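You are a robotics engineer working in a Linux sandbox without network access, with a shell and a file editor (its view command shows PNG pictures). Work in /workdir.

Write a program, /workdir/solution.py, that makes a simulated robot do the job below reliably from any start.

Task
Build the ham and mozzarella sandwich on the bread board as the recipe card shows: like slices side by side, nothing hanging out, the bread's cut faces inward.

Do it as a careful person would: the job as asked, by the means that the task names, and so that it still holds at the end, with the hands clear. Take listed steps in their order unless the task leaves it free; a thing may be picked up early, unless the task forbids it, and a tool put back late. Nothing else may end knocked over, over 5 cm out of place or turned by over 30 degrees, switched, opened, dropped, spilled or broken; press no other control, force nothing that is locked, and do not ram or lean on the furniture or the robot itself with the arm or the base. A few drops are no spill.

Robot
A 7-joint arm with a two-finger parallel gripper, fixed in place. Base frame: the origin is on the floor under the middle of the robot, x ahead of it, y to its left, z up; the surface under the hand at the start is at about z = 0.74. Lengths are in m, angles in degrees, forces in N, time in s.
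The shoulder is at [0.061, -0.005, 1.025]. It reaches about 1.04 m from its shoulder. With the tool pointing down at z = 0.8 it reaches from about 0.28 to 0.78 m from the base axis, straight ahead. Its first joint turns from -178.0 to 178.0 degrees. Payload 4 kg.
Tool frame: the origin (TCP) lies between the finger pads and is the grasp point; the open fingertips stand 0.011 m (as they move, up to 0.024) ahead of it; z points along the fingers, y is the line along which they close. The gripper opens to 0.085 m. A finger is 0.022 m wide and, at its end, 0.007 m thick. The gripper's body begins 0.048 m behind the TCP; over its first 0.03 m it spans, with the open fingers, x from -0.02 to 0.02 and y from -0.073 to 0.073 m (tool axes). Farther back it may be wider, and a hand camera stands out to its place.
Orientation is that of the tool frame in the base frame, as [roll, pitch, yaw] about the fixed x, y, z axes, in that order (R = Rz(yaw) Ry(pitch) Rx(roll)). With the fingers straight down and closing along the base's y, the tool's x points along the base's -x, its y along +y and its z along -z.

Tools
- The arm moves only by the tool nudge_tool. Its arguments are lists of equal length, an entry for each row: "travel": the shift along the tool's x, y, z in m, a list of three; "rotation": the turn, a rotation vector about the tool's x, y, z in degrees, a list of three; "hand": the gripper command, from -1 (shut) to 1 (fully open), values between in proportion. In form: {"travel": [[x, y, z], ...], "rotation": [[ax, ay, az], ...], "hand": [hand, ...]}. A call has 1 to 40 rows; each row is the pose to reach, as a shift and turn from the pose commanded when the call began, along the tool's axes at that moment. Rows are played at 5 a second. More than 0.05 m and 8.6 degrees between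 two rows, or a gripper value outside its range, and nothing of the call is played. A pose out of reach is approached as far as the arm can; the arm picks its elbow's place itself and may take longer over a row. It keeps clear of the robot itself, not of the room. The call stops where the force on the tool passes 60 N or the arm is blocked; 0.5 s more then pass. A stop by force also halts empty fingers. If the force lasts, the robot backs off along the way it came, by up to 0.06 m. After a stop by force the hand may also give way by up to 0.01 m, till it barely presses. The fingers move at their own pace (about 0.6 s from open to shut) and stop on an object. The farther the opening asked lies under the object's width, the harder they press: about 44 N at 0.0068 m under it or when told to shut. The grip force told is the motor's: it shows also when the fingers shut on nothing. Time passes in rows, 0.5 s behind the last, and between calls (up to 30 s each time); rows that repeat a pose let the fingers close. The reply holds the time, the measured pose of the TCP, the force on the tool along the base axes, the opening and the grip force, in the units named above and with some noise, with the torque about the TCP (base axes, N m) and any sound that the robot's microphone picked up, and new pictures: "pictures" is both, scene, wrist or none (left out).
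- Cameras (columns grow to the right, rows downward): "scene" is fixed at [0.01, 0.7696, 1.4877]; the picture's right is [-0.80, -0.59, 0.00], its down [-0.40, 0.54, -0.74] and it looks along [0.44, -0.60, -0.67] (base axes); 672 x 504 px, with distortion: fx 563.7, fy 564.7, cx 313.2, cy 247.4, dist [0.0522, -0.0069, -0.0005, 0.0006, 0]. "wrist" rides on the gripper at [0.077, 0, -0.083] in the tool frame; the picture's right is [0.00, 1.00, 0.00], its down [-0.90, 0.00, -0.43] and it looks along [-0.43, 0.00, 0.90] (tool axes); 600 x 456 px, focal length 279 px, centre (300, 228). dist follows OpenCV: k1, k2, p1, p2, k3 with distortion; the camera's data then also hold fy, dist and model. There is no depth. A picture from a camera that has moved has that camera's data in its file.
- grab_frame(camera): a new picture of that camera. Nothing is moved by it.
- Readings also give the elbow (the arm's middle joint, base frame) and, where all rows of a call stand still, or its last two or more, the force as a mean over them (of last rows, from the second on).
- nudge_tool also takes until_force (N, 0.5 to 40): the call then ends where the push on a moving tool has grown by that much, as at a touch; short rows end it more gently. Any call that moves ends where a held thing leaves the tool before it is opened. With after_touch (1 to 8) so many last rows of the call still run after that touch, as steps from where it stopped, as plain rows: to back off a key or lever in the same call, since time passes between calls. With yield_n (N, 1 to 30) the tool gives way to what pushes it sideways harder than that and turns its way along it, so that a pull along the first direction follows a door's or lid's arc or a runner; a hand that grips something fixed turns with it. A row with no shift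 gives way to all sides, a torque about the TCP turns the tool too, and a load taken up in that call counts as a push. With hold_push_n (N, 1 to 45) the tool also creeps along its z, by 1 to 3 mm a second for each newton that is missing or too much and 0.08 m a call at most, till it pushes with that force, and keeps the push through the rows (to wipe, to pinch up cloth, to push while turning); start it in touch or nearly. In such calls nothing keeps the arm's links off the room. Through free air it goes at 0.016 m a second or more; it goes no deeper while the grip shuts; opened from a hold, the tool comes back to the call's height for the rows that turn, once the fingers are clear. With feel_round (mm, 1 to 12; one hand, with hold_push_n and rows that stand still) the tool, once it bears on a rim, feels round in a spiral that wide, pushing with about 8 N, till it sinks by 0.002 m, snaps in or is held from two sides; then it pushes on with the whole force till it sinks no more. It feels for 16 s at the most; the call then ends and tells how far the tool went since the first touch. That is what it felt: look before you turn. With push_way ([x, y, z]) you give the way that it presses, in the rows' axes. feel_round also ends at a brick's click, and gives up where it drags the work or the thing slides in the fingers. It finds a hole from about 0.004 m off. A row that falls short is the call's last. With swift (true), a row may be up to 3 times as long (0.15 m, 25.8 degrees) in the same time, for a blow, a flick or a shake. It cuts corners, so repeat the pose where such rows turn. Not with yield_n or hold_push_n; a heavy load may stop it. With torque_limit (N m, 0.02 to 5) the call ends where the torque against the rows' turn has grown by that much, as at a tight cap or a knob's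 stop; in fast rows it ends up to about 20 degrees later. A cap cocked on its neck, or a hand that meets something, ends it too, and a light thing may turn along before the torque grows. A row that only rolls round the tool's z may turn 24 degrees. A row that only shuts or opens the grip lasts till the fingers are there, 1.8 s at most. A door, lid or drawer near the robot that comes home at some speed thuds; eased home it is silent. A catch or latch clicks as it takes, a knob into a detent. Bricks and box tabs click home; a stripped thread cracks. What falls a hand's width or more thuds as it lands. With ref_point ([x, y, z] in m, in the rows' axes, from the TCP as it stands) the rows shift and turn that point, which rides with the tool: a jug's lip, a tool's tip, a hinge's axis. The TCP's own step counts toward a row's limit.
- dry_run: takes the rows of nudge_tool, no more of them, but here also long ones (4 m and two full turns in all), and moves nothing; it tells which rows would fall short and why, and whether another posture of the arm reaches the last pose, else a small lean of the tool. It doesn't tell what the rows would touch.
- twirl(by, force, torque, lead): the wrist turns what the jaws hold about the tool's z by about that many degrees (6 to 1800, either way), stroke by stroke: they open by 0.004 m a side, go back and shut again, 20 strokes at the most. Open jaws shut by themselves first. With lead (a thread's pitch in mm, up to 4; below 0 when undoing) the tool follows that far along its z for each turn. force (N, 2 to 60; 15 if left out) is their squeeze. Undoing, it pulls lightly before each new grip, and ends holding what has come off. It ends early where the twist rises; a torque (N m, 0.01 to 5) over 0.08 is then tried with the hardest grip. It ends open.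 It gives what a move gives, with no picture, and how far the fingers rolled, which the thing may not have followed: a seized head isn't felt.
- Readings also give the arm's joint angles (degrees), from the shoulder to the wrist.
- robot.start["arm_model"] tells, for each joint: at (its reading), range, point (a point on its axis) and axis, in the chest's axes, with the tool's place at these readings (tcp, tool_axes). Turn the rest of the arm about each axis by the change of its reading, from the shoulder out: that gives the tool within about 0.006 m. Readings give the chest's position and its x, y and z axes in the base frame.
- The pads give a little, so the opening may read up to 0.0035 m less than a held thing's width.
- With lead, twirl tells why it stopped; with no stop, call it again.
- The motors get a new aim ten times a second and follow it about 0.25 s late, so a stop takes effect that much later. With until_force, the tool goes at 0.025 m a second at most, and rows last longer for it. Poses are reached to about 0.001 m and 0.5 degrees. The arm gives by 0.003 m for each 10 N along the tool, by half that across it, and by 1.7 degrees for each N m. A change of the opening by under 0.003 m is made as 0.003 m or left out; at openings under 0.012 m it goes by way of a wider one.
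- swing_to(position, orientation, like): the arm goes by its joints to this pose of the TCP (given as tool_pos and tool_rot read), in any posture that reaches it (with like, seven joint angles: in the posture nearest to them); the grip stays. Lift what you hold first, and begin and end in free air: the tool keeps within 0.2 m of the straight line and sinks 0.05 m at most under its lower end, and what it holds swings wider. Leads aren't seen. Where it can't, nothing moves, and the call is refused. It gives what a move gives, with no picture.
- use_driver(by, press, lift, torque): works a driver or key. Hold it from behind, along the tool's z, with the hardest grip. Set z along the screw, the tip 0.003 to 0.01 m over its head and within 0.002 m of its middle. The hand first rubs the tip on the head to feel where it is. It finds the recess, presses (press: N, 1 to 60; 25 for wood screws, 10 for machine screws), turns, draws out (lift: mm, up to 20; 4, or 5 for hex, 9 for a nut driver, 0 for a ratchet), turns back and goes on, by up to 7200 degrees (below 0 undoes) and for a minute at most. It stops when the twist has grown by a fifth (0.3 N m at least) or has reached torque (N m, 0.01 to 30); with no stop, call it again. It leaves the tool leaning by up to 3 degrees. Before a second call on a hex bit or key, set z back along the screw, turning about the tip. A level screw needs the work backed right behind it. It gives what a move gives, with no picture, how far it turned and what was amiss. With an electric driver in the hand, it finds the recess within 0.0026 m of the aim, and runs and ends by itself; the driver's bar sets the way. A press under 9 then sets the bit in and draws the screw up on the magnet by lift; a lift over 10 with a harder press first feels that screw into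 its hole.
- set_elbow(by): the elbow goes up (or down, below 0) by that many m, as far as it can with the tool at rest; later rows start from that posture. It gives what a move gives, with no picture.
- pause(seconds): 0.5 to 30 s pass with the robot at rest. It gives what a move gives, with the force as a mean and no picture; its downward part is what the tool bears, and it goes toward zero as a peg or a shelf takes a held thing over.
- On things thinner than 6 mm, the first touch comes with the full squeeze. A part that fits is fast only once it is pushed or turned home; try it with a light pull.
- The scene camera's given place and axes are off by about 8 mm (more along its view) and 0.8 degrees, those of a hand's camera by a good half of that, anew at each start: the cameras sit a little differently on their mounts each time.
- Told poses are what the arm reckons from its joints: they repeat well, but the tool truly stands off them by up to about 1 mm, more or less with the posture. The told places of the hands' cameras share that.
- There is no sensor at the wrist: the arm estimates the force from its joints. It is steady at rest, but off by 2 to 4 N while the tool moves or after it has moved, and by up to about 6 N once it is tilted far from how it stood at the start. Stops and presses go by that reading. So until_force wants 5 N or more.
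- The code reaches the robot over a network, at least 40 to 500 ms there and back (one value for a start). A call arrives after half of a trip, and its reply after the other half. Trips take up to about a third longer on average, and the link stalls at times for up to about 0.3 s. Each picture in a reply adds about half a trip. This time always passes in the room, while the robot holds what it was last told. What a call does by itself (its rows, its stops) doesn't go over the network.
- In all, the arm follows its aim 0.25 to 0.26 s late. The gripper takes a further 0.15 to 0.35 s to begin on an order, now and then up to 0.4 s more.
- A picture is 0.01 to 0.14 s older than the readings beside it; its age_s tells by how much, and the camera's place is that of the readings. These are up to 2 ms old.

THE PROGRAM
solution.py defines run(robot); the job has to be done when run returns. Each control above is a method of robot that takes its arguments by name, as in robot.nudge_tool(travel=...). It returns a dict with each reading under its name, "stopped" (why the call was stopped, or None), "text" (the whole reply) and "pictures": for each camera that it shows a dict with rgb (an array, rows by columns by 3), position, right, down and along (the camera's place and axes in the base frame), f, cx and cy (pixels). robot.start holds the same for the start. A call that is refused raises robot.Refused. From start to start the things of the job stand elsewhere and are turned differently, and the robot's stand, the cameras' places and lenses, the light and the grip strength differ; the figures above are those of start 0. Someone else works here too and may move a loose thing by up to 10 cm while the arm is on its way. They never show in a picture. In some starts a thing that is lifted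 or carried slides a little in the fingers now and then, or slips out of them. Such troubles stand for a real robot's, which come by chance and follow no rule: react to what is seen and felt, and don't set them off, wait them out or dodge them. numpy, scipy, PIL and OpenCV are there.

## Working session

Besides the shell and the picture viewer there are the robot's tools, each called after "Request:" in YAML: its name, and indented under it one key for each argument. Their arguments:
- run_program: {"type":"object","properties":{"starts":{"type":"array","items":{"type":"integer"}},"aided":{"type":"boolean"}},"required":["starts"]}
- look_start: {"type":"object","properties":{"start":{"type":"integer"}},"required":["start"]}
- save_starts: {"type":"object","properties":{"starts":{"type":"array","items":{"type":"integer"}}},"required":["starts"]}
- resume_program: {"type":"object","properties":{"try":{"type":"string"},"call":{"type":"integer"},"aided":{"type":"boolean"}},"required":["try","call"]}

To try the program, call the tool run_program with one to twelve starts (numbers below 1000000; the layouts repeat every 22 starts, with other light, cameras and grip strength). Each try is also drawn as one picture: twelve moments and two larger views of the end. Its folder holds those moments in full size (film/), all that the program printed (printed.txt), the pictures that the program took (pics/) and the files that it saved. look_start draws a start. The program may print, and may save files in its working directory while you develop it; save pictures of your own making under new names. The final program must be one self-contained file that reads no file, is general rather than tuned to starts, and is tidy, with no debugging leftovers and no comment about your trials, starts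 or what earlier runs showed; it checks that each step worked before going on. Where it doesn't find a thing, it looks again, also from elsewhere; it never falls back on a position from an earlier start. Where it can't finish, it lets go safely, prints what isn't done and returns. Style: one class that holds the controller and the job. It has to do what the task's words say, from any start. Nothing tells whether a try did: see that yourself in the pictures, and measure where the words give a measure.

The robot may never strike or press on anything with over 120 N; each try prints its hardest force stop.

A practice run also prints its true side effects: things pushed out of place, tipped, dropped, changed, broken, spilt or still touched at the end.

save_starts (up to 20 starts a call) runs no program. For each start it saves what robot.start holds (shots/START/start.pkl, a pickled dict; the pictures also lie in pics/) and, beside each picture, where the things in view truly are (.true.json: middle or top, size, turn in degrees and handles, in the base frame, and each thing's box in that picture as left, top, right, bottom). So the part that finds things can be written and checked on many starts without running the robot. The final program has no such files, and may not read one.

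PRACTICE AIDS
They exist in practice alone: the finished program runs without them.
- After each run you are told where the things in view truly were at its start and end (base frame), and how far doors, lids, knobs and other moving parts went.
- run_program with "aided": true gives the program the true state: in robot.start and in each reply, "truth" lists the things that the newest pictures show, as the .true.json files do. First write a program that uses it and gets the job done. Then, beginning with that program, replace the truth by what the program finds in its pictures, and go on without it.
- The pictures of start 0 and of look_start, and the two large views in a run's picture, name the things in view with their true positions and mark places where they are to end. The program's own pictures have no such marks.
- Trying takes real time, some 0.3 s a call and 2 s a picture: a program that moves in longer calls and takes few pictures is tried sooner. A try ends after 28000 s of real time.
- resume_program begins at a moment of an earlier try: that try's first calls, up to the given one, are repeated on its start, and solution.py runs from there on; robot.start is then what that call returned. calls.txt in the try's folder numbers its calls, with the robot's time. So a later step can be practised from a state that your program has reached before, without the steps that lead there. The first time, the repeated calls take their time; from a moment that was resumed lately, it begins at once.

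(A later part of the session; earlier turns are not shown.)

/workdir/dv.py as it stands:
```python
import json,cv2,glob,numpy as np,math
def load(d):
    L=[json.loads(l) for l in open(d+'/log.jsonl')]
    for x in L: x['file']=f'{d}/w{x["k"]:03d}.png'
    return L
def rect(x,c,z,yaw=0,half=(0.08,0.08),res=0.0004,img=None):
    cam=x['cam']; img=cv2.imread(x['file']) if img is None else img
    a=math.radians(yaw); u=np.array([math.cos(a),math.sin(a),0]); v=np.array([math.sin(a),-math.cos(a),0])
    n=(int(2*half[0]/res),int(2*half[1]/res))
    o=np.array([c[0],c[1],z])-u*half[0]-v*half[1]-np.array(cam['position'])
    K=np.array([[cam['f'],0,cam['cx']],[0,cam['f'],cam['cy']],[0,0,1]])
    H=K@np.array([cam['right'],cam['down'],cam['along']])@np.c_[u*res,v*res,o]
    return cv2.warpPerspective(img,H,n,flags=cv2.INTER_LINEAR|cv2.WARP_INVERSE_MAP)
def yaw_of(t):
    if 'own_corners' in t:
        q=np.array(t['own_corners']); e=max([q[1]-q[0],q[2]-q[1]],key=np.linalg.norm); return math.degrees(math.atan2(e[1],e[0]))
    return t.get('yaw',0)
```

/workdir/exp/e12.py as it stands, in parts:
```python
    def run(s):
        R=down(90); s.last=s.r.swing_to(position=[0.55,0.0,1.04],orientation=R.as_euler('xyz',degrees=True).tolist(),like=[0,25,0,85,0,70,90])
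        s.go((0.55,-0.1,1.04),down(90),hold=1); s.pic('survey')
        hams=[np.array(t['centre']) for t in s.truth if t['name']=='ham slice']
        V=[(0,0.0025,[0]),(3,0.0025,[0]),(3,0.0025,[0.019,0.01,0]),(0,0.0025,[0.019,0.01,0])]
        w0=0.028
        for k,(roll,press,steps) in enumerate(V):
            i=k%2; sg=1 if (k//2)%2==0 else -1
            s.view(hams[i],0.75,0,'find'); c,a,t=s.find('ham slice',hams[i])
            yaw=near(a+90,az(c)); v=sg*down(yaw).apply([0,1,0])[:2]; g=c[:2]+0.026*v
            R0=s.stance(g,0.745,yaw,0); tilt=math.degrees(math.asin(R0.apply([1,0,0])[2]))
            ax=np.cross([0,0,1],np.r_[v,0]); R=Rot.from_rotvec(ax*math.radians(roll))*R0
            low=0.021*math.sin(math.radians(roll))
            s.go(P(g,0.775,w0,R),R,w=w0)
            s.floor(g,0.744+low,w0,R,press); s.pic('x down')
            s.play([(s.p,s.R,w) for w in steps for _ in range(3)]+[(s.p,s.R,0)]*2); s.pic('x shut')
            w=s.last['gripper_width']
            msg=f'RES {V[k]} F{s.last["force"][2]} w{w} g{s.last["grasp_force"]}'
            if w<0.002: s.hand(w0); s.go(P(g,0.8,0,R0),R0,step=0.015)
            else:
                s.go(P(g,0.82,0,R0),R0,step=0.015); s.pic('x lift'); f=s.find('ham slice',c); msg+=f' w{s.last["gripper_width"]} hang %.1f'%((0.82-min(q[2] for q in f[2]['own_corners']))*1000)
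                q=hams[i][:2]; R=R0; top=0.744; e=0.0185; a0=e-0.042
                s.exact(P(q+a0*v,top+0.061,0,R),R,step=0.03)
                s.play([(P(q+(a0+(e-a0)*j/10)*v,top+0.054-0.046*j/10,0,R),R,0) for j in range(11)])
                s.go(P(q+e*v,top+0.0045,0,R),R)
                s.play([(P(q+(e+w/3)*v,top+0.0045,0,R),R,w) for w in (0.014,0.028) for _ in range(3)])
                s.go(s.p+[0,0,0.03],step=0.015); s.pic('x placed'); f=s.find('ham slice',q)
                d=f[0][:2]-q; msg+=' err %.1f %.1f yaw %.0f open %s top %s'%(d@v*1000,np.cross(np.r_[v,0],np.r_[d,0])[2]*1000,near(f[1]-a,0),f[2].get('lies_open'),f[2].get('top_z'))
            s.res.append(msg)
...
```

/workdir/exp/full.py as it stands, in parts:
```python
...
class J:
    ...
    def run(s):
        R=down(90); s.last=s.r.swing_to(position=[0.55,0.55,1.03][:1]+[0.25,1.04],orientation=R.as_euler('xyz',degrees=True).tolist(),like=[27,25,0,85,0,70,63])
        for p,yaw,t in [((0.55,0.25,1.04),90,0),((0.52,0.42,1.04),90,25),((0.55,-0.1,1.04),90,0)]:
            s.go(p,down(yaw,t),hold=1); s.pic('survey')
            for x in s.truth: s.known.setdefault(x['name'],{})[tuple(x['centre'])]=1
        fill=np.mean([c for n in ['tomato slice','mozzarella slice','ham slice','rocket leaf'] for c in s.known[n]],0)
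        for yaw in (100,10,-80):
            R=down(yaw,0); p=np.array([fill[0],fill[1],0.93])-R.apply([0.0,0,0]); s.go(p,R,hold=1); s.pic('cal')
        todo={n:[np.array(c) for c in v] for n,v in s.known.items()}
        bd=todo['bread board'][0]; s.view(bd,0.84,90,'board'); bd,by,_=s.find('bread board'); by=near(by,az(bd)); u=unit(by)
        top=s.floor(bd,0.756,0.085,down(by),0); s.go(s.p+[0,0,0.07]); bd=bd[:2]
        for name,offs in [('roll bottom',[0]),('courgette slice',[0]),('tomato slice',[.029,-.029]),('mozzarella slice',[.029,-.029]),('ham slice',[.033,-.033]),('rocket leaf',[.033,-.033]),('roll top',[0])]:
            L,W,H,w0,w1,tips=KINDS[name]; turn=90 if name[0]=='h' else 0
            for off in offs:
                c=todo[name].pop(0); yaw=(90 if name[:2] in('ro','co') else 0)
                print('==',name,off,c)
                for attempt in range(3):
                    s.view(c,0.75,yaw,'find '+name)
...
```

View /workdir/my/a.png

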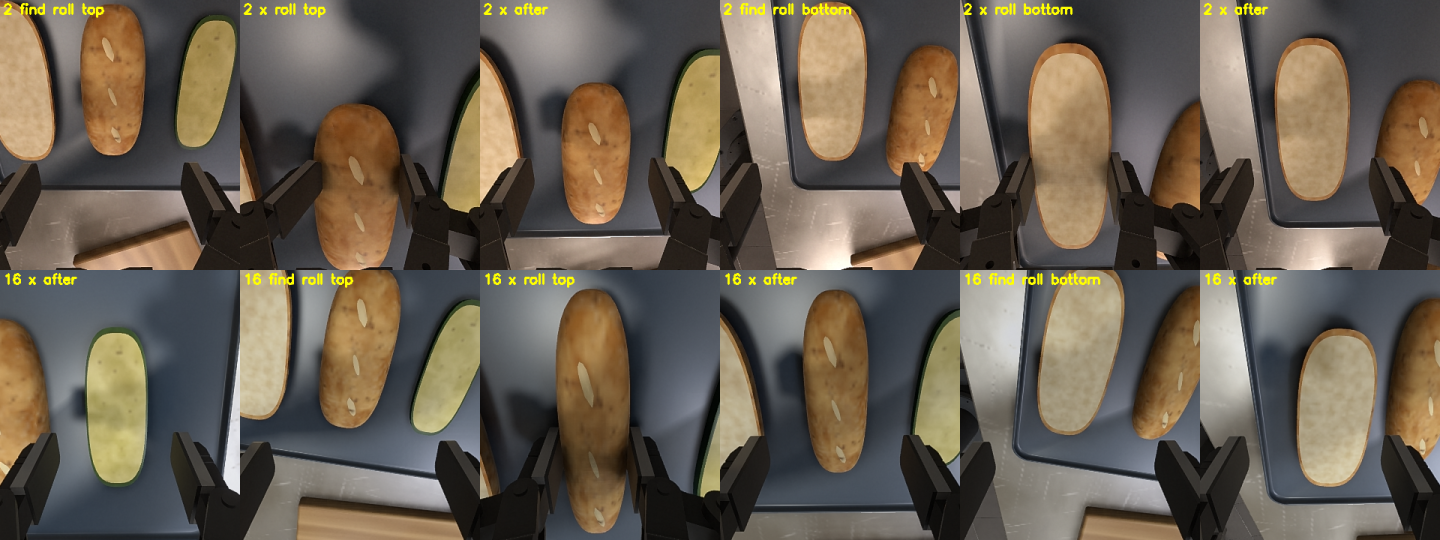

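```bash
cd /workdir && grep -A40 '== roll top' runs/013_start11/printed.txt | grep -v '^\.\.' | cut -c1-200; grep -E 'hover t|lift t|held' runs/013_start11/printed.txt | cut -c1-170 | head -30; python - <<'E'
from dv import *
L=load('runs/013_start11')
for x in L:
    if 'roll top' in x['tag'] or x['tag']=='end': print(x['k'],x['t'],x['tag'],x['tool'],[(t['centre'],t.get('yaw'),t.get('tilt')) for t in x['truth'] if t['name']=='roll top'])
E
```

```text
== roll top 0 [0.598 0.567 0.756]
   yaw 97 tilt 20 shift 0
   floor 0.7444 i=2.4 F=2.8 xy=[0.4 0. ]
   grip t=434.4 p=[0.5985, 0.5621, 0.7688] F=[-0.7, 0.5, -0.3] w=0.0531 g=1.8
   STOP 437.3 stopped in row 6: the held thing left the tool; the commanded pose is now the measured one 0.0525 0.1
   lift t=437.3 p=[0.5883, 0.549, 0.8503] F=[0.6, -1.2, -1.6] w=0.0525 g=0.1
   NOT LIFTED {'name': 'roll top', 'centre': [0.592, 0.554, 0.756], 'size': [0.144, 0.06, 0.025], 'yaw': -81.0, 'tilt': 0, 'foot_top_z': [0.744, 0.769]}
   yaw 99 tilt 16 shift 0
   floor 0.7446 i=2.6 F=3.7 xy=[-0.4  0.1]
   grip t=448.8 p=[0.5926, 0.5503, 0.7691] F=[0.0, -1.0, 1.5] w=0.0531 g=1.6
   STOP 451.6 stopped in row 6: the held thing left the tool; the commanded pose is now the measured one 0.0525 0.0
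   lift t=451.6 p=[0.5823, 0.5372, 0.8495] F=[-1.1, 0.0, -1.7] w=0.0525 g=0.0
   NOT LIFTED {'name': 'roll top', 'centre': [0.588, 0.517, 0.756], 'size': [0.144, 0.06, 0.025], 'yaw': -76.0, 'tilt': 0, 'foot_top_z': [0.744, 0.769]}
   yaw 104 tilt 8 shift 0
   floor 0.7444 i=2.4 F=4.2 xy=[0.5 0.4]
   grip t=464.2 p=[0.5889, 0.5156, 0.7676] F=[0.5, -0.5, 1.1] w=0.0531 g=1.9
   STOP 466.8 stopped in row 6: the held thing left the tool; the commanded pose is now the measured one 0.0525 1.1
   lift t=466.8 p=[0.5785, 0.5039, 0.8472] F=[-0.3, -0.9, 1.5] w=0.0525 g=1.1
   hover t=470.5 p=[0.6516, 0.2516, 0.846] F=[-0.3, -0.2, -0.7] w=0.0525 g=0.0
   held {'name': 'roll top', 'centre': [0.614, 0.393, 0.769], 'size': [0.144, 0.06, 0.025], 'yaw': -79.0, 'tilt': 6, 'foot_top_z': [0.748, 0.789]}
   set t=473.1 p=[0.6506, 0.253, 0.826] F=[0.9, -0.1, -0.4] w=0.0525 g=0.0
   ERR along 141.1 across 22.4 yaw 5 z 0.769  6 | roll [([0.651, 0.255, 0.765], -85.0)]
   lift t=52.0 p=[0.5023, 0.547, 0.8092] F=[0.2, 0.0, -0.3] w=0.0541 g=1.8
   hover t=57.2 p=[0.6516, 0.2552, 0.804] F=[0.3, -1.5, -0.1] w=0.0541 g=1.8
   held {'name': 'roll bottom', 'centre': [0.652, 0.255, 0.785], 'size': [0.144, 0.06, 0.018], 'yaw': -85.0, 'tilt': 0, 'foot_top_z': [0.775, 0.795]}
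   lift t=81.8 p=[0.6763, 0.5206, 0.821] F=[-0.9, -0.6, 0.6] w=0.0464 g=0.1
   lift t=95.2 p=[0.6739, 0.5225, 0.8225] F=[-0.8, -0.9, -1.8] w=0.0464 g=0.0
   lift t=111.6 p=[0.6737, 0.5226, 0.8221] F=[-0.1, -0.8, -0.3] w=0.0464 g=0.2
   hover t=115.6 p=[0.655, 0.2109, 0.818] F=[-0.3, -1.1, -0.6] w=0.0464 g=0.0
   held {'name': 'courgette slice', 'centre': [0.68, 0.576, 0.747], 'size': [0.13, 0.048, 0.007], 'yaw': -86.0, 'tilt': 0, 'foot_top_z': [0.744, 0.751]}
   lift t=139.6 p=[0.5623, -0.0052, 0.8273] F=[-0.4, -0.8, -0.3] w=0.0451 g=1.5
   hover t=144.3 p=[0.648, 0.2843, 0.8235] F=[0.9, 0.9, 0.9] w=0.0451 g=1.6
   held {'name': 'tomato slice', 'centre': [0.648, 0.283, 0.804], 'size': [0.05, 0.05, 0.008], 'yaw': 55.0, 'tilt': 0, 'foot_top_z': [0.8, 0.808]}
   lift t=169.3 p=[0.52, -0.1009, 0.8271] F=[-1.0, -1.1, -0.9] w=0.0445 g=1.8
   hover t=174.1 p=[0.6536, 0.226, 0.8239] F=[0.7, -1.9, -1.1] w=0.0445 g=1.9
   held {'name': 'tomato slice', 'centre': [0.654, 0.225, 0.805], 'size': [0.05, 0.05, 0.008], 'yaw': 105.0, 'tilt': 0, 'foot_top_z': [0.801, 0.809]}
   lift t=197.3 p=[0.6288, -0.032, 0.8352] F=[0.2, 0.0, 0.0] w=0.0477 g=2.5
   hover t=205.0 p=[0.6484, 0.2838, 0.8309] F=[1.4, -1.2, 0.1] w=0.0477 g=2.2
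   held {'name': 'mozzarella slice', 'centre': [0.648, 0.284, 0.811], 'corners': [[0.63, 0.304, 0.81], [0.635, 0.263, 0.811], [0.67, 0.271, 0.809], [0.666, 0.303, 0.812]]
   lift t=228.5 p=[0.586, -0.1289, 0.835] F=[-0.2, -0.2, -0.7] w=0.0474 g=1.5
   hover t=235.9 p=[0.6546, 0.2257, 0.8308] F=[0.0, 0.2, 1.0] w=0.0474 g=2.3
   held {'name': 'mozzarella slice', 'centre': [0.655, 0.224, 0.807], 'corners': [[0.642, 0.203, 0.808], [0.673, 0.205, 0.808], [0.675, 0.242, 0.805], [0.64, 0.244, 0.805
   lift t=260.3 p=[0.6901, -0.0853, 0.8942] F=[0.1, 0.2, 0.5] w=0.0029 g=38.4
   hover t=267.8 p=[0.646, 0.3097, 0.8827] F=[0.3, 0.6, -0.2] w=0.0029 g=37.9
   lift t=299.8 p=[0.6481, -0.1829, 0.8954] F=[-0.1, -0.3, -0.9] w=0.0029 g=38.2
   hover t=308.1 p=[0.657, 0.2004, 0.8825] F=[-1.9, -1.6, -0.1] w=0.0029 g=37.9
   lift t=364.1 p=[0.7302, -0.0763, 0.8482] F=[-0.1, -2.0, 0.1] w=0.0195 g=0.0
   hover t=368.7 p=[0.6478, 0.2877, 0.8433] F=[-0.8, -0.3, -0.5] w=0.0195 g=0.0
   held {'name': 'rocket leaf', 'centre': [0.648, 0.287, 0.829], 'corners': [[0.639, 0.318, 0.833], [0.645, 0.255, 0.831], [0.657, 0.256, 0.831], [0.65, 0.319, 0.835]], '
   lift t=403.9 p=[0.7224, -0.1872, 0.8483] F=[-0.5, -1.0, -1.4] w=0.0189 g=0.1
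   hover t=411.1 p=[0.6545, 0.2225, 0.843] F=[-0.6, -0.9, -0.8] w=0.0189 g=0.1
   held {'name': 'rocket leaf', 'centre': [0.654, 0.223, 0.828], 'corners': [[0.644, 0.253, 0.828], [0.651, 0.19, 0.834], [0.663, 0.192, 0.834], [0.656, 0.254, 0.83]], 't
69 422.5 find roll top [[0.5978, 0.5199, 0.8374], [-179.8, -14.1, 90.0], 0.0851, 0.1] [([0.598, 0.567, 0.756], -83.0, 0)]
70 434.4 grip roll top [[0.5985, 0.5621, 0.7688], [-179.7, -20.4, 97.0], 0.0531, 1.8] [([0.598, 0.567, 0.757], -84.0, 0)]
71 437.3 lift roll top [[0.5883, 0.549, 0.8503], [-180.0, -19.8, 97.1], 0.0525, 0.1] [([0.592, 0.554, 0.756], -81.0, 0)]
72 439.5 find roll top [[0.5969, 0.5099, 0.8383], [179.8, -12.1, 97.2], 0.0851, 0.0] [([0.592, 0.554, 0.756], -81.0, 0)]
73 448.8 grip roll top [[0.5926, 0.5503, 0.7691], [180.0, -16.5, 98.9], 0.0531, 1.6] [([0.592, 0.554, 0.756], -81.0, 0)]
74 451.6 lift roll top [[0.5823, 0.5372, 0.8495], [-179.9, -15.6, 99.3], 0.0525, 0.0] [([0.588, 0.517, 0.756], -76.0, 0)]
75 453.8 find roll top [[0.5934, 0.482, 0.8419], [179.9, -6.1, 99.0], 0.0851, 0.0] [([0.588, 0.517, 0.756], -76.0, 0)]
76 464.2 grip roll top [[0.5889, 0.5156, 0.7676], [179.9, -7.9, 104.0], 0.0531, 1.9] [([0.589, 0.518, 0.757], -76.0, 0)]
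77 466.8 lift roll top [[0.5785, 0.5039, 0.8472], [180.0, -8.3, 104.0], 0.0525, 1.1] [([0.579, 0.504, 0.815], -76.0, 67)]
78 470.5 hover roll top [[0.6516, 0.2516, 0.846], [-179.7, -8.1, 96.1], 0.0525, 0.0] [([0.614, 0.393, 0.769], -79.0, 6)]
79 478.1 placed roll top [[0.6535, 0.2298, 0.9226], [-179.8, 0.0, 96.0], 0.0851, 0.0] [([0.614, 0.393, 0.769], -79.0, 6)]
80 480.2 end [[0.6531, 0.2301, 1.0224], [-179.8, 0.1, 95.9], 0.0851, 0.1] [([0.614, 0.393, 0.769], -79.0, 6)]
```

```bash
cd /workdir
ls shots/0/pics; cat > cs.py <<'E'
import json,glob,pickle,numpy as np,cv2
from dv import *
rows={}
for n in range(40):
    st=pickle.load(open(f'shots/{n}/start.pkl','rb')); c=st['pictures']['wrist']
    f=glob.glob(f'shots/{n}/pics/*wrist.true.json')[0]; j=json.load(open(f)); T=j if isinstance(j,list) else j.get('things',j.get('truth'))
    img=c['rgb']; d={}
    for t in T:
        p=np.array(t['centre'],float); 
        if t['name']=='blue platter': continue
        q=np.array([c['right'],c['down'],c['along']])@(p-np.array(c['position'])); u,v=q[:2]/q[2]*c['f']+[c['cx'],c['cy']]
        if not(5<u<595 and 5<v<450): continue
        px=np.median(img[int(v)-3:int(v)+4,int(u)-3:int(u)+4].reshape(-1,3),0)
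        if px.max()>60: d.setdefault(t['name'],px)
    g=img.reshape(-1,3).astype(float); m=(g.min(1)>100)&(g.max(1)<245)&(g.max(1)<1.3*g.min(1)); wb=np.median(g[m]/g[m][:,1:2],0)
    blur=cv2.GaussianBlur(img,(0,0),1.5).astype(float); noise=np.median(np.abs(img-blur))
    print(n,'wb',np.round(wb,2),'mean %.0f noise %.1f'%(g.mean(),noise),'f',c['f'],' '.join(k[:4]+k[5:6]+':'+','.join('%d'%x for x in v) for k,v in sorted(d.items())))
E
python cs.py
```

```text
000_scene.json
000_scene.png
000_scene.true.json
000_wrist.json
000_wrist.png
000_wrist.true.json
0 wb [1.03 1.   0.91] mean 99 noise 2.0 f 278.8 brea :133,97,55 ham l:177,101,88 mozzr:201,195,172 rockt:110,138,76 tomao:162,56,32
1 wb [1.11 1.   0.91] mean 118 noise 1.0 f 278.8 brea :207,156,106 coure:224,192,108 ham l:245,141,124 mozzr:255,253,228 rockt:155,175,101 rollb:247,212,163 rollt:213,148,82 tomao:230,104,82
2 wb [1.1  1.   0.94] mean 105 noise 1.0 f 278.8 brea :176,129,80 ham l:193,93,81 mozzr:217,196,174 rockt:115,140,65 tomao:149,54,27
3 wb [1.06 1.   0.94] mean 128 noise 2.0 f 278.8 brea :198,153,99 ham l:220,120,109 mozzr:231,219,201 rockt:127,157,90 tomao:207,102,69
4 wb [1.07 1.   0.92] mean 126 noise 1.0 f 278.8 brea :188,137,83 ham l:233,138,125 mozzr:255,254,233 rockt:145,179,100 tomao:219,80,50
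5 wb [1.07 1.   0.93] mean 118 noise 1.0 f 278.8 brea :168,120,72 ham l:205,118,104 mozzr:224,209,187 rockt:130,156,89 tomao:189,78,52
6 wb [1.09 1.   0.9 ] mean 95 noise 1.0 f 278.8 brea :149,107,64 ham l:191,104,91 mozzr:215,203,178 rockt:115,145,77 tomao:170,57,33
7 wb [1.05 1.   0.96] mean 101 noise 2.0 f 278.8 brea :173,132,85 ham l:204,114,107 mozzr:227,219,209 rockt:120,154,84 tomao:178,58,38
8 wb [1.03 1.   0.94] mean 89 noise 1.0 f 278.8 brea :171,138,95 coure:183,169,101 ham l:192,110,100 mozzr:220,214,198 rockt:116,148,82 rollb:192,175,138 rollt:169,127,71 tomao:181,78,60
9 wb [1.   1.   0.95] mean 107 noise 1.0 f 278.8 brea :174,144,102 coure:64,63,59 ham l:212,133,131 mozzr:239,243,235 rockt:129,164,107 rollb:212,201,165 rollt:174,133,77 tomao:183,89,74
10 wb [1.05 1.   0.91] mean 88 noise 1.0 f 278.8 brea :178,142,95 ham l:198,109,98 mozzr:227,219,196 rockt:110,142,71 rollb:217,196,153 rollt:194,145,80 tomao:182,71,52
11 wb [1.04 1.   0.97] mean 84 noise 2.0 f 278.8 brea :164,128,88 ham l:199,111,106 mozzr:225,218,207 rockt:117,134,124 rollb:194,176,143 tomao:184,79,69
12 wb [1.1  1.   0.91] mean 139 noise 2.0 f 278.8 brea :203,151,96 coure:236,205,121 ham l:235,143,130 mozzr:254,234,209 rockt:158,183,110 tomao:226,110,84
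13 wb [1.07 1.   0.94] mean 106 noise 2.0 f 278.8 brea :153,116,77 coure:163,144,83 ham l:184,111,107 mozzr:191,178,166 recie:135,124,108 rockt:106,133,77 rollt:164,122,71 tomao:148,57,46
14 wb [1.04 1.   0.92] mean 97 noise 1.0 f 278.8 brea :191,152,103 ham l:146,91,84 mozzr:251,252,239 rollb:238,224,181 rollt:209,160,93 tomao:211,92,65
15 wb [1.02 1.   0.93] mean 131 noise 1.0 f 278.8 brea :174,133,84 ham l:199,122,113 mozzr:228,225,208 rockt:125,163,95 tomao:200,90,75
16 wb [1.02 1.   0.97] mean 100 noise 1.0 f 278.8 brea :181,147,107 coure:188,176,110 ham l:208,125,120 mozzr:228,226,218 rockt:116,132,121 rollb:202,189,156 tomao:194,77,61
17 wb [1.07 1.   0.96] mean 122 noise 1.0 f 278.8 brea :179,135,89 ham l:199,115,108 mozzr:221,206,191 rockt:122,152,90 tomao:193,67,46
18 wb [1.05 1.   0.93] mean 124 noise 1.0 f 278.8 brea :163,118,72 ham l:200,104,93 mozzr:227,216,198 rockt:112,149,73 tomao:167,56,33
19 wb [1.03 1.   0.97] mean 122 noise 2.0 f 278.8 brea :196,153,103 ham l:219,131,125 mozzr:231,227,218 rockt:142,178,112 tomao:194,88,73
20 wb [1.05 1.   0.9 ] mean 120 noise 1.0 f 278.8 brea :181,140,85 ham l:210,125,109 mozzr:231,223,200 rockt:119,152,78 tomao:183,59,33
21 wb [1.03 1.   0.92] mean 129 noise 1.0 f 278.8 brea :168,134,88 coure:195,180,107 ham l:223,141,128 mozzr:241,240,222 rockt:138,172,100 rollt:182,136,75 tomao:216,121,98
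22 wb [1.03 1.   0.95] mean 109 noise 1.0 f 278.8 brea :152,119,78 ham l:165,103,98 mozzr:191,185,172 rockt:102,128,80 tomao:182,85,65
23 wb [1.05 1.   0.92] mean 128 noise 2.0 f 278.8 brea :199,155,112 coure:223,206,128 ham l:235,135,124 rockt:145,183,103 rollb:245,226,184 rollt:220,166,96
24 wb [1.05 1.   0.93] mean 110 noise 2.0 f 278.8 brea :158,121,85 coure:178,162,92 rollb:187,169,132 rollt:168,122,69
25 wb [1.06 1.   0.92] mean 106 noise 1.0 f 278.8 ham l:181,91,77 mozzr:210,199,175 rockt:101,131,59 tomao:177,61,35
26 wb [1.03 1.   0.98] mean 96 noise 2.0 f 278.8 ham l:191,103,94 mozzr:210,207,200 rockt:119,151,84 tomao:177,68,46
27 wb [1.03 1.   0.93] mean 108 noise 1.0 f 278.8 brea :146,113,74 coure:161,146,78 ham l:194,118,112 mozzr:217,211,194 rockt:109,141,81 rollb:180,163,127 rollt:158,114,61 tomao:205,105,79
28 wb [1.07 1.   0.87] mean 84 noise 1.0 f 278.8 brea :160,119,72 coure:189,168,93 ham l:198,109,89 mozzr:222,208,172 rockt:106,135,68 rollb:202,178,130 tomao:177,62,38
29 wb [1.04 1.   0.92] mean 124 noise 1.0 f 278.8 ham l:217,117,103 mozzr:244,238,220 rockt:129,166,86 tomao:164,60,35
30 wb [1.1  1.   0.97] mean 105 noise 1.0 f 278.8 brea :161,115,73 ham l:199,102,93 mozzr:230,212,199 rockt:103,133,64 tomao:165,55,32
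31 wb [1.   1.   0.99] mean 117 noise 1.0 f 278.8 brea :144,112,74 ham l:174,93,89 mozzr:180,178,172 rockt:108,144,82 tomao:106,36,15
32 wb [1.02 1.   0.99] mean 106 noise 1.0 f 278.8 brea :150,122,88 coure:200,183,115 ham l:206,125,124 mozzr:229,227,223 rockt:123,157,101 rollb:209,192,159 rollt:188,141,82 tomao:210,140,149
33 wb [1.06 1.   0.92] mean 125 noise 1.0 f 278.8 brea :186,140,89 coure:226,206,118 ham l:233,134,121 mozzr:250,238,217 rockt:123,159,99 rollt:211,152,84 tomao:200,110,96
34 wb [1.04 1.   0.92] mean 119 noise 1.0 f 278.8 brea :174,138,93 coure:188,173,102 ham l:199,121,110 mozzr:212,205,186 rockt:122,155,87 rollb:197,180,142 rollt:184,143,83 tomao:165,70,54
35 wb [1.06 1.   0.96] mean 129 noise 2.0 f 278.8 brea :161,123,87 coure:222,203,130 ham l:223,131,123 mozzr:245,238,231 rockt:139,172,102 rollb:228,208,173 rollt:214,163,102 tomao:197,78,57
36 wb [1.04 1.   0.94] mean 110 noise 1.0 f 278.8 brea :165,125,80 ham l:204,116,107 mozzr:218,210,192 rockt:118,155,83 tomao:179,92,78
37 wb [1.09 1.   0.96] mean 118 noise 1.0 f 278.8 brea :173,128,88 ham l:179,105,104 mozzr:197,182,173 rockt:112,137,80 tomao:176,67,55
38 wb [1.03 1.   0.94] mean 114 noise 1.0 f 278.8 brea :198,160,107 coure:218,203,124 ham l:226,129,117 mozzr:240,234,213 rockt:134,174,97 rollt:209,162,97 tomao:199,115,100
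39 wb [1.06 1.   0.94] mean 117 noise 2.0 f 278.8 brea :170,134,96 coure:204,187,113 ham l:209,119,112 mozzr:237,226,210 rockt:130,161,94 rollb:219,198,159 rollt:198,149,91 tomao:207,95,73
```

```bash
cd /workdir && cat > cs2.py <<'E'
import json,glob,pickle,numpy as np,cv2
from dv import *
import matplotlib
E
python -c "import matplotlib" 2>&1; cat > cs2.py <<'E'
import json,glob,pickle,numpy as np,cv2
from dv import *
SZ={'roll bottom':(.055,.02,.009),'roll top':(.06,.024,.006),'courgette slice':(.05,.016,.0035),'tomato slice':(.02,.02,.004),'mozzarella slice':(.018,.018,.004),'ham slice':(.027,.022,.001),'rocket leaf':(.025,.012,.001),'bread board':(.12,.07,.008)}
def wb(img):
    g=img.reshape(-1,3).astype(float); m=(g.min(1)>90)&(g.max(1)<245)&(g.max(1)<1.3*g.min(1)); return np.median(g[m]/g[m][:,1:2],0)
S={k:[] for k in SZ}; rng=np.random.default_rng(0)
def add(img,c,T,w,n=60):
    sm=cv2.GaussianBlur(img,(0,0),1.0).astype(float)/w
    for t in T:
        if t['name'] not in SZ: continue
        a,b,h=SZ[t['name']]; y=math.radians(yaw_of(t)); r=np.sqrt(rng.random(n)); ph=rng.random(n)*6.283
        lx,ly=a*r*np.cos(ph),b*r*np.sin(ph)
        p=np.array(t['centre'])+np.c_[lx*math.cos(y)-ly*math.sin(y),lx*math.sin(y)+ly*math.cos(y),h+0*r]
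        q=(p-c['position'])@np.array([c['right'],c['down'],c['along']]).T; uv=(q[:,:2]/q[:,2:]*c['f']+[c['cx'],c['cy']]).round().astype(int)
        ok=(uv[:,0]>0)&(uv[:,0]<600)&(uv[:,1]>0)&(uv[:,1]<262)
        S[t['name']]+=list(sm[uv[ok,1],uv[ok,0]])
for n in range(40):
    st=pickle.load(open(f'shots/{n}/start.pkl','rb')); c=st['pictures']['wrist']
    j=json.load(open(glob.glob(f'shots/{n}/pics/*wrist.true.json')[0])); T=j if isinstance(j,list) else j.get('things',j.get('truth'))
    add(c['rgb'],c,T,wb(c['rgb']),30)
for d in ['runs/013_start11','runs/013_start16','runs/017_start2','runs/016_start0']:
    L=load(d); w=wb(cv2.imread(L[1]['file'])[:,:,::-1]); print(d,[np.round(wb(cv2.imread(x['file'])[:,:,::-1]),2)[[0,2]].tolist() for x in L[:7]])
    for x in L:
        if x['tag'].startswith(('find','survey','cal')): add(cv2.imread(x['file'])[:,:,::-1].copy(),x['cam'],[t for t in x['truth'] if t['centre'][2]<0.758 and (t['name']!='bread board' or x['k']<8)],w,25)
im=np.full((600,1300,3),255,np.uint8)
col=dict(zip(SZ,[(200,150,0),(0,100,255),(0,200,200),(0,0,255),(120,120,120),(200,0,255),(0,160,0),(40,40,90)]))
for h in range(-40,141,10): cv2.line(im,((h+40)*7,0),((h+40)*7,600),(220,220,220)); cv2.putText(im,str(h),((h+40)*7,595),0,0.4,(0,0,0))
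for s in range(0,10): cv2.line(im,(0,580-s*60),(1300,580-s*60),(220,220,220)); cv2.putText(im,str(s/10),(0,580-s*60),0,0.4,(0,0,0))
for k,v in S.items():
    hsv=cv2.cvtColor(np.float32(v)[None]/255,cv2.COLOR_RGB2HSV)[0]; h=(hsv[:,0]+60)%360-60
    print('%-17s'%k,len(v),'h',np.percentile(h,[3,25,50,75,97]).round(),'s',np.percentile(hsv[:,1],[3,25,50,75,97]).round(2),'v',np.percentile(hsv[:,2],[3,50,97]).round(2))
    for a,b in list(zip(h,hsv[:,1]))[::2]: cv2.circle(im,(int((a+40)*7),int(580-b*600)),1,col[k],-1)
cv2.imwrite('my/a.png',im)
E
python cs2.py
```

```text
Traceback (most recent call last):
  File "<string>", line 1, in <module>
    import matplotlib
ModuleNotFoundError: No module named 'matplotlib'
runs/013_start11 [[1.05, 0.96], [1.04, 0.96], [1.05, 0.94], [1.03, 0.99], [1.04, 0.98], [1.04, 0.97], [1.04, 0.95]]
runs/013_start16 [[1.03, 0.95], [1.01, 0.97], [1.04, 0.92], [1.01, 0.99], [1.01, 0.98], [1.02, 0.96], [1.01, 0.96]]
runs/017_start2 [[1.1, 0.94], [1.11, 0.91], [1.1, 0.93], [1.12, 0.9], [1.11, 0.89], [1.12, 0.89], [1.11, 0.92]]
runs/016_start0 [[1.03, 0.91], [1.03, 0.92], [1.05, 0.88], [1.07, 0.87], [1.07, 0.87], [1.05, 0.88], [1.07, 0.87]]
roll bottom       603 h [40. 42. 44. 45. 49.] s [0.15 0.18 0.2  0.21 0.25] v [0.61 0.76 0.92]
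roll top          691 h [30. 33. 34. 35. 39.] s [0.32 0.49 0.52 0.55 0.63] v [0.46 0.64 0.81]
courgette slice   553 h [50. 52. 53. 53. 55.] s [0.32 0.38 0.4  0.42 0.45] v [0.56 0.68 0.82]
tomato slice      2679 h [ -9.   6.   9.  12. 218.] s [0.11 0.54 0.67 0.75 0.87] v [0.43 0.65 0.96]
mozzarella slice  2804 h [ 39.  56.  85. 175. 216.] s [0.01 0.02 0.02 0.04 0.1 ] v [0.67 0.82 1.01]
ham slice         2417 h [-6.  0.  2.  3.  5.] s [0.31 0.38 0.43 0.48 0.53] v [0.57 0.69 0.84]
rocket leaf       1623 h [ 91.  94.  96.  99. 108.] s [0.25 0.36 0.41 0.46 0.55] v [0.45 0.56 0.68]
bread board       736 h [29. 32. 33. 34. 36.] s [0.34 0.4  0.44 0.47 0.51] v [0.5  0.62 0.77]
```

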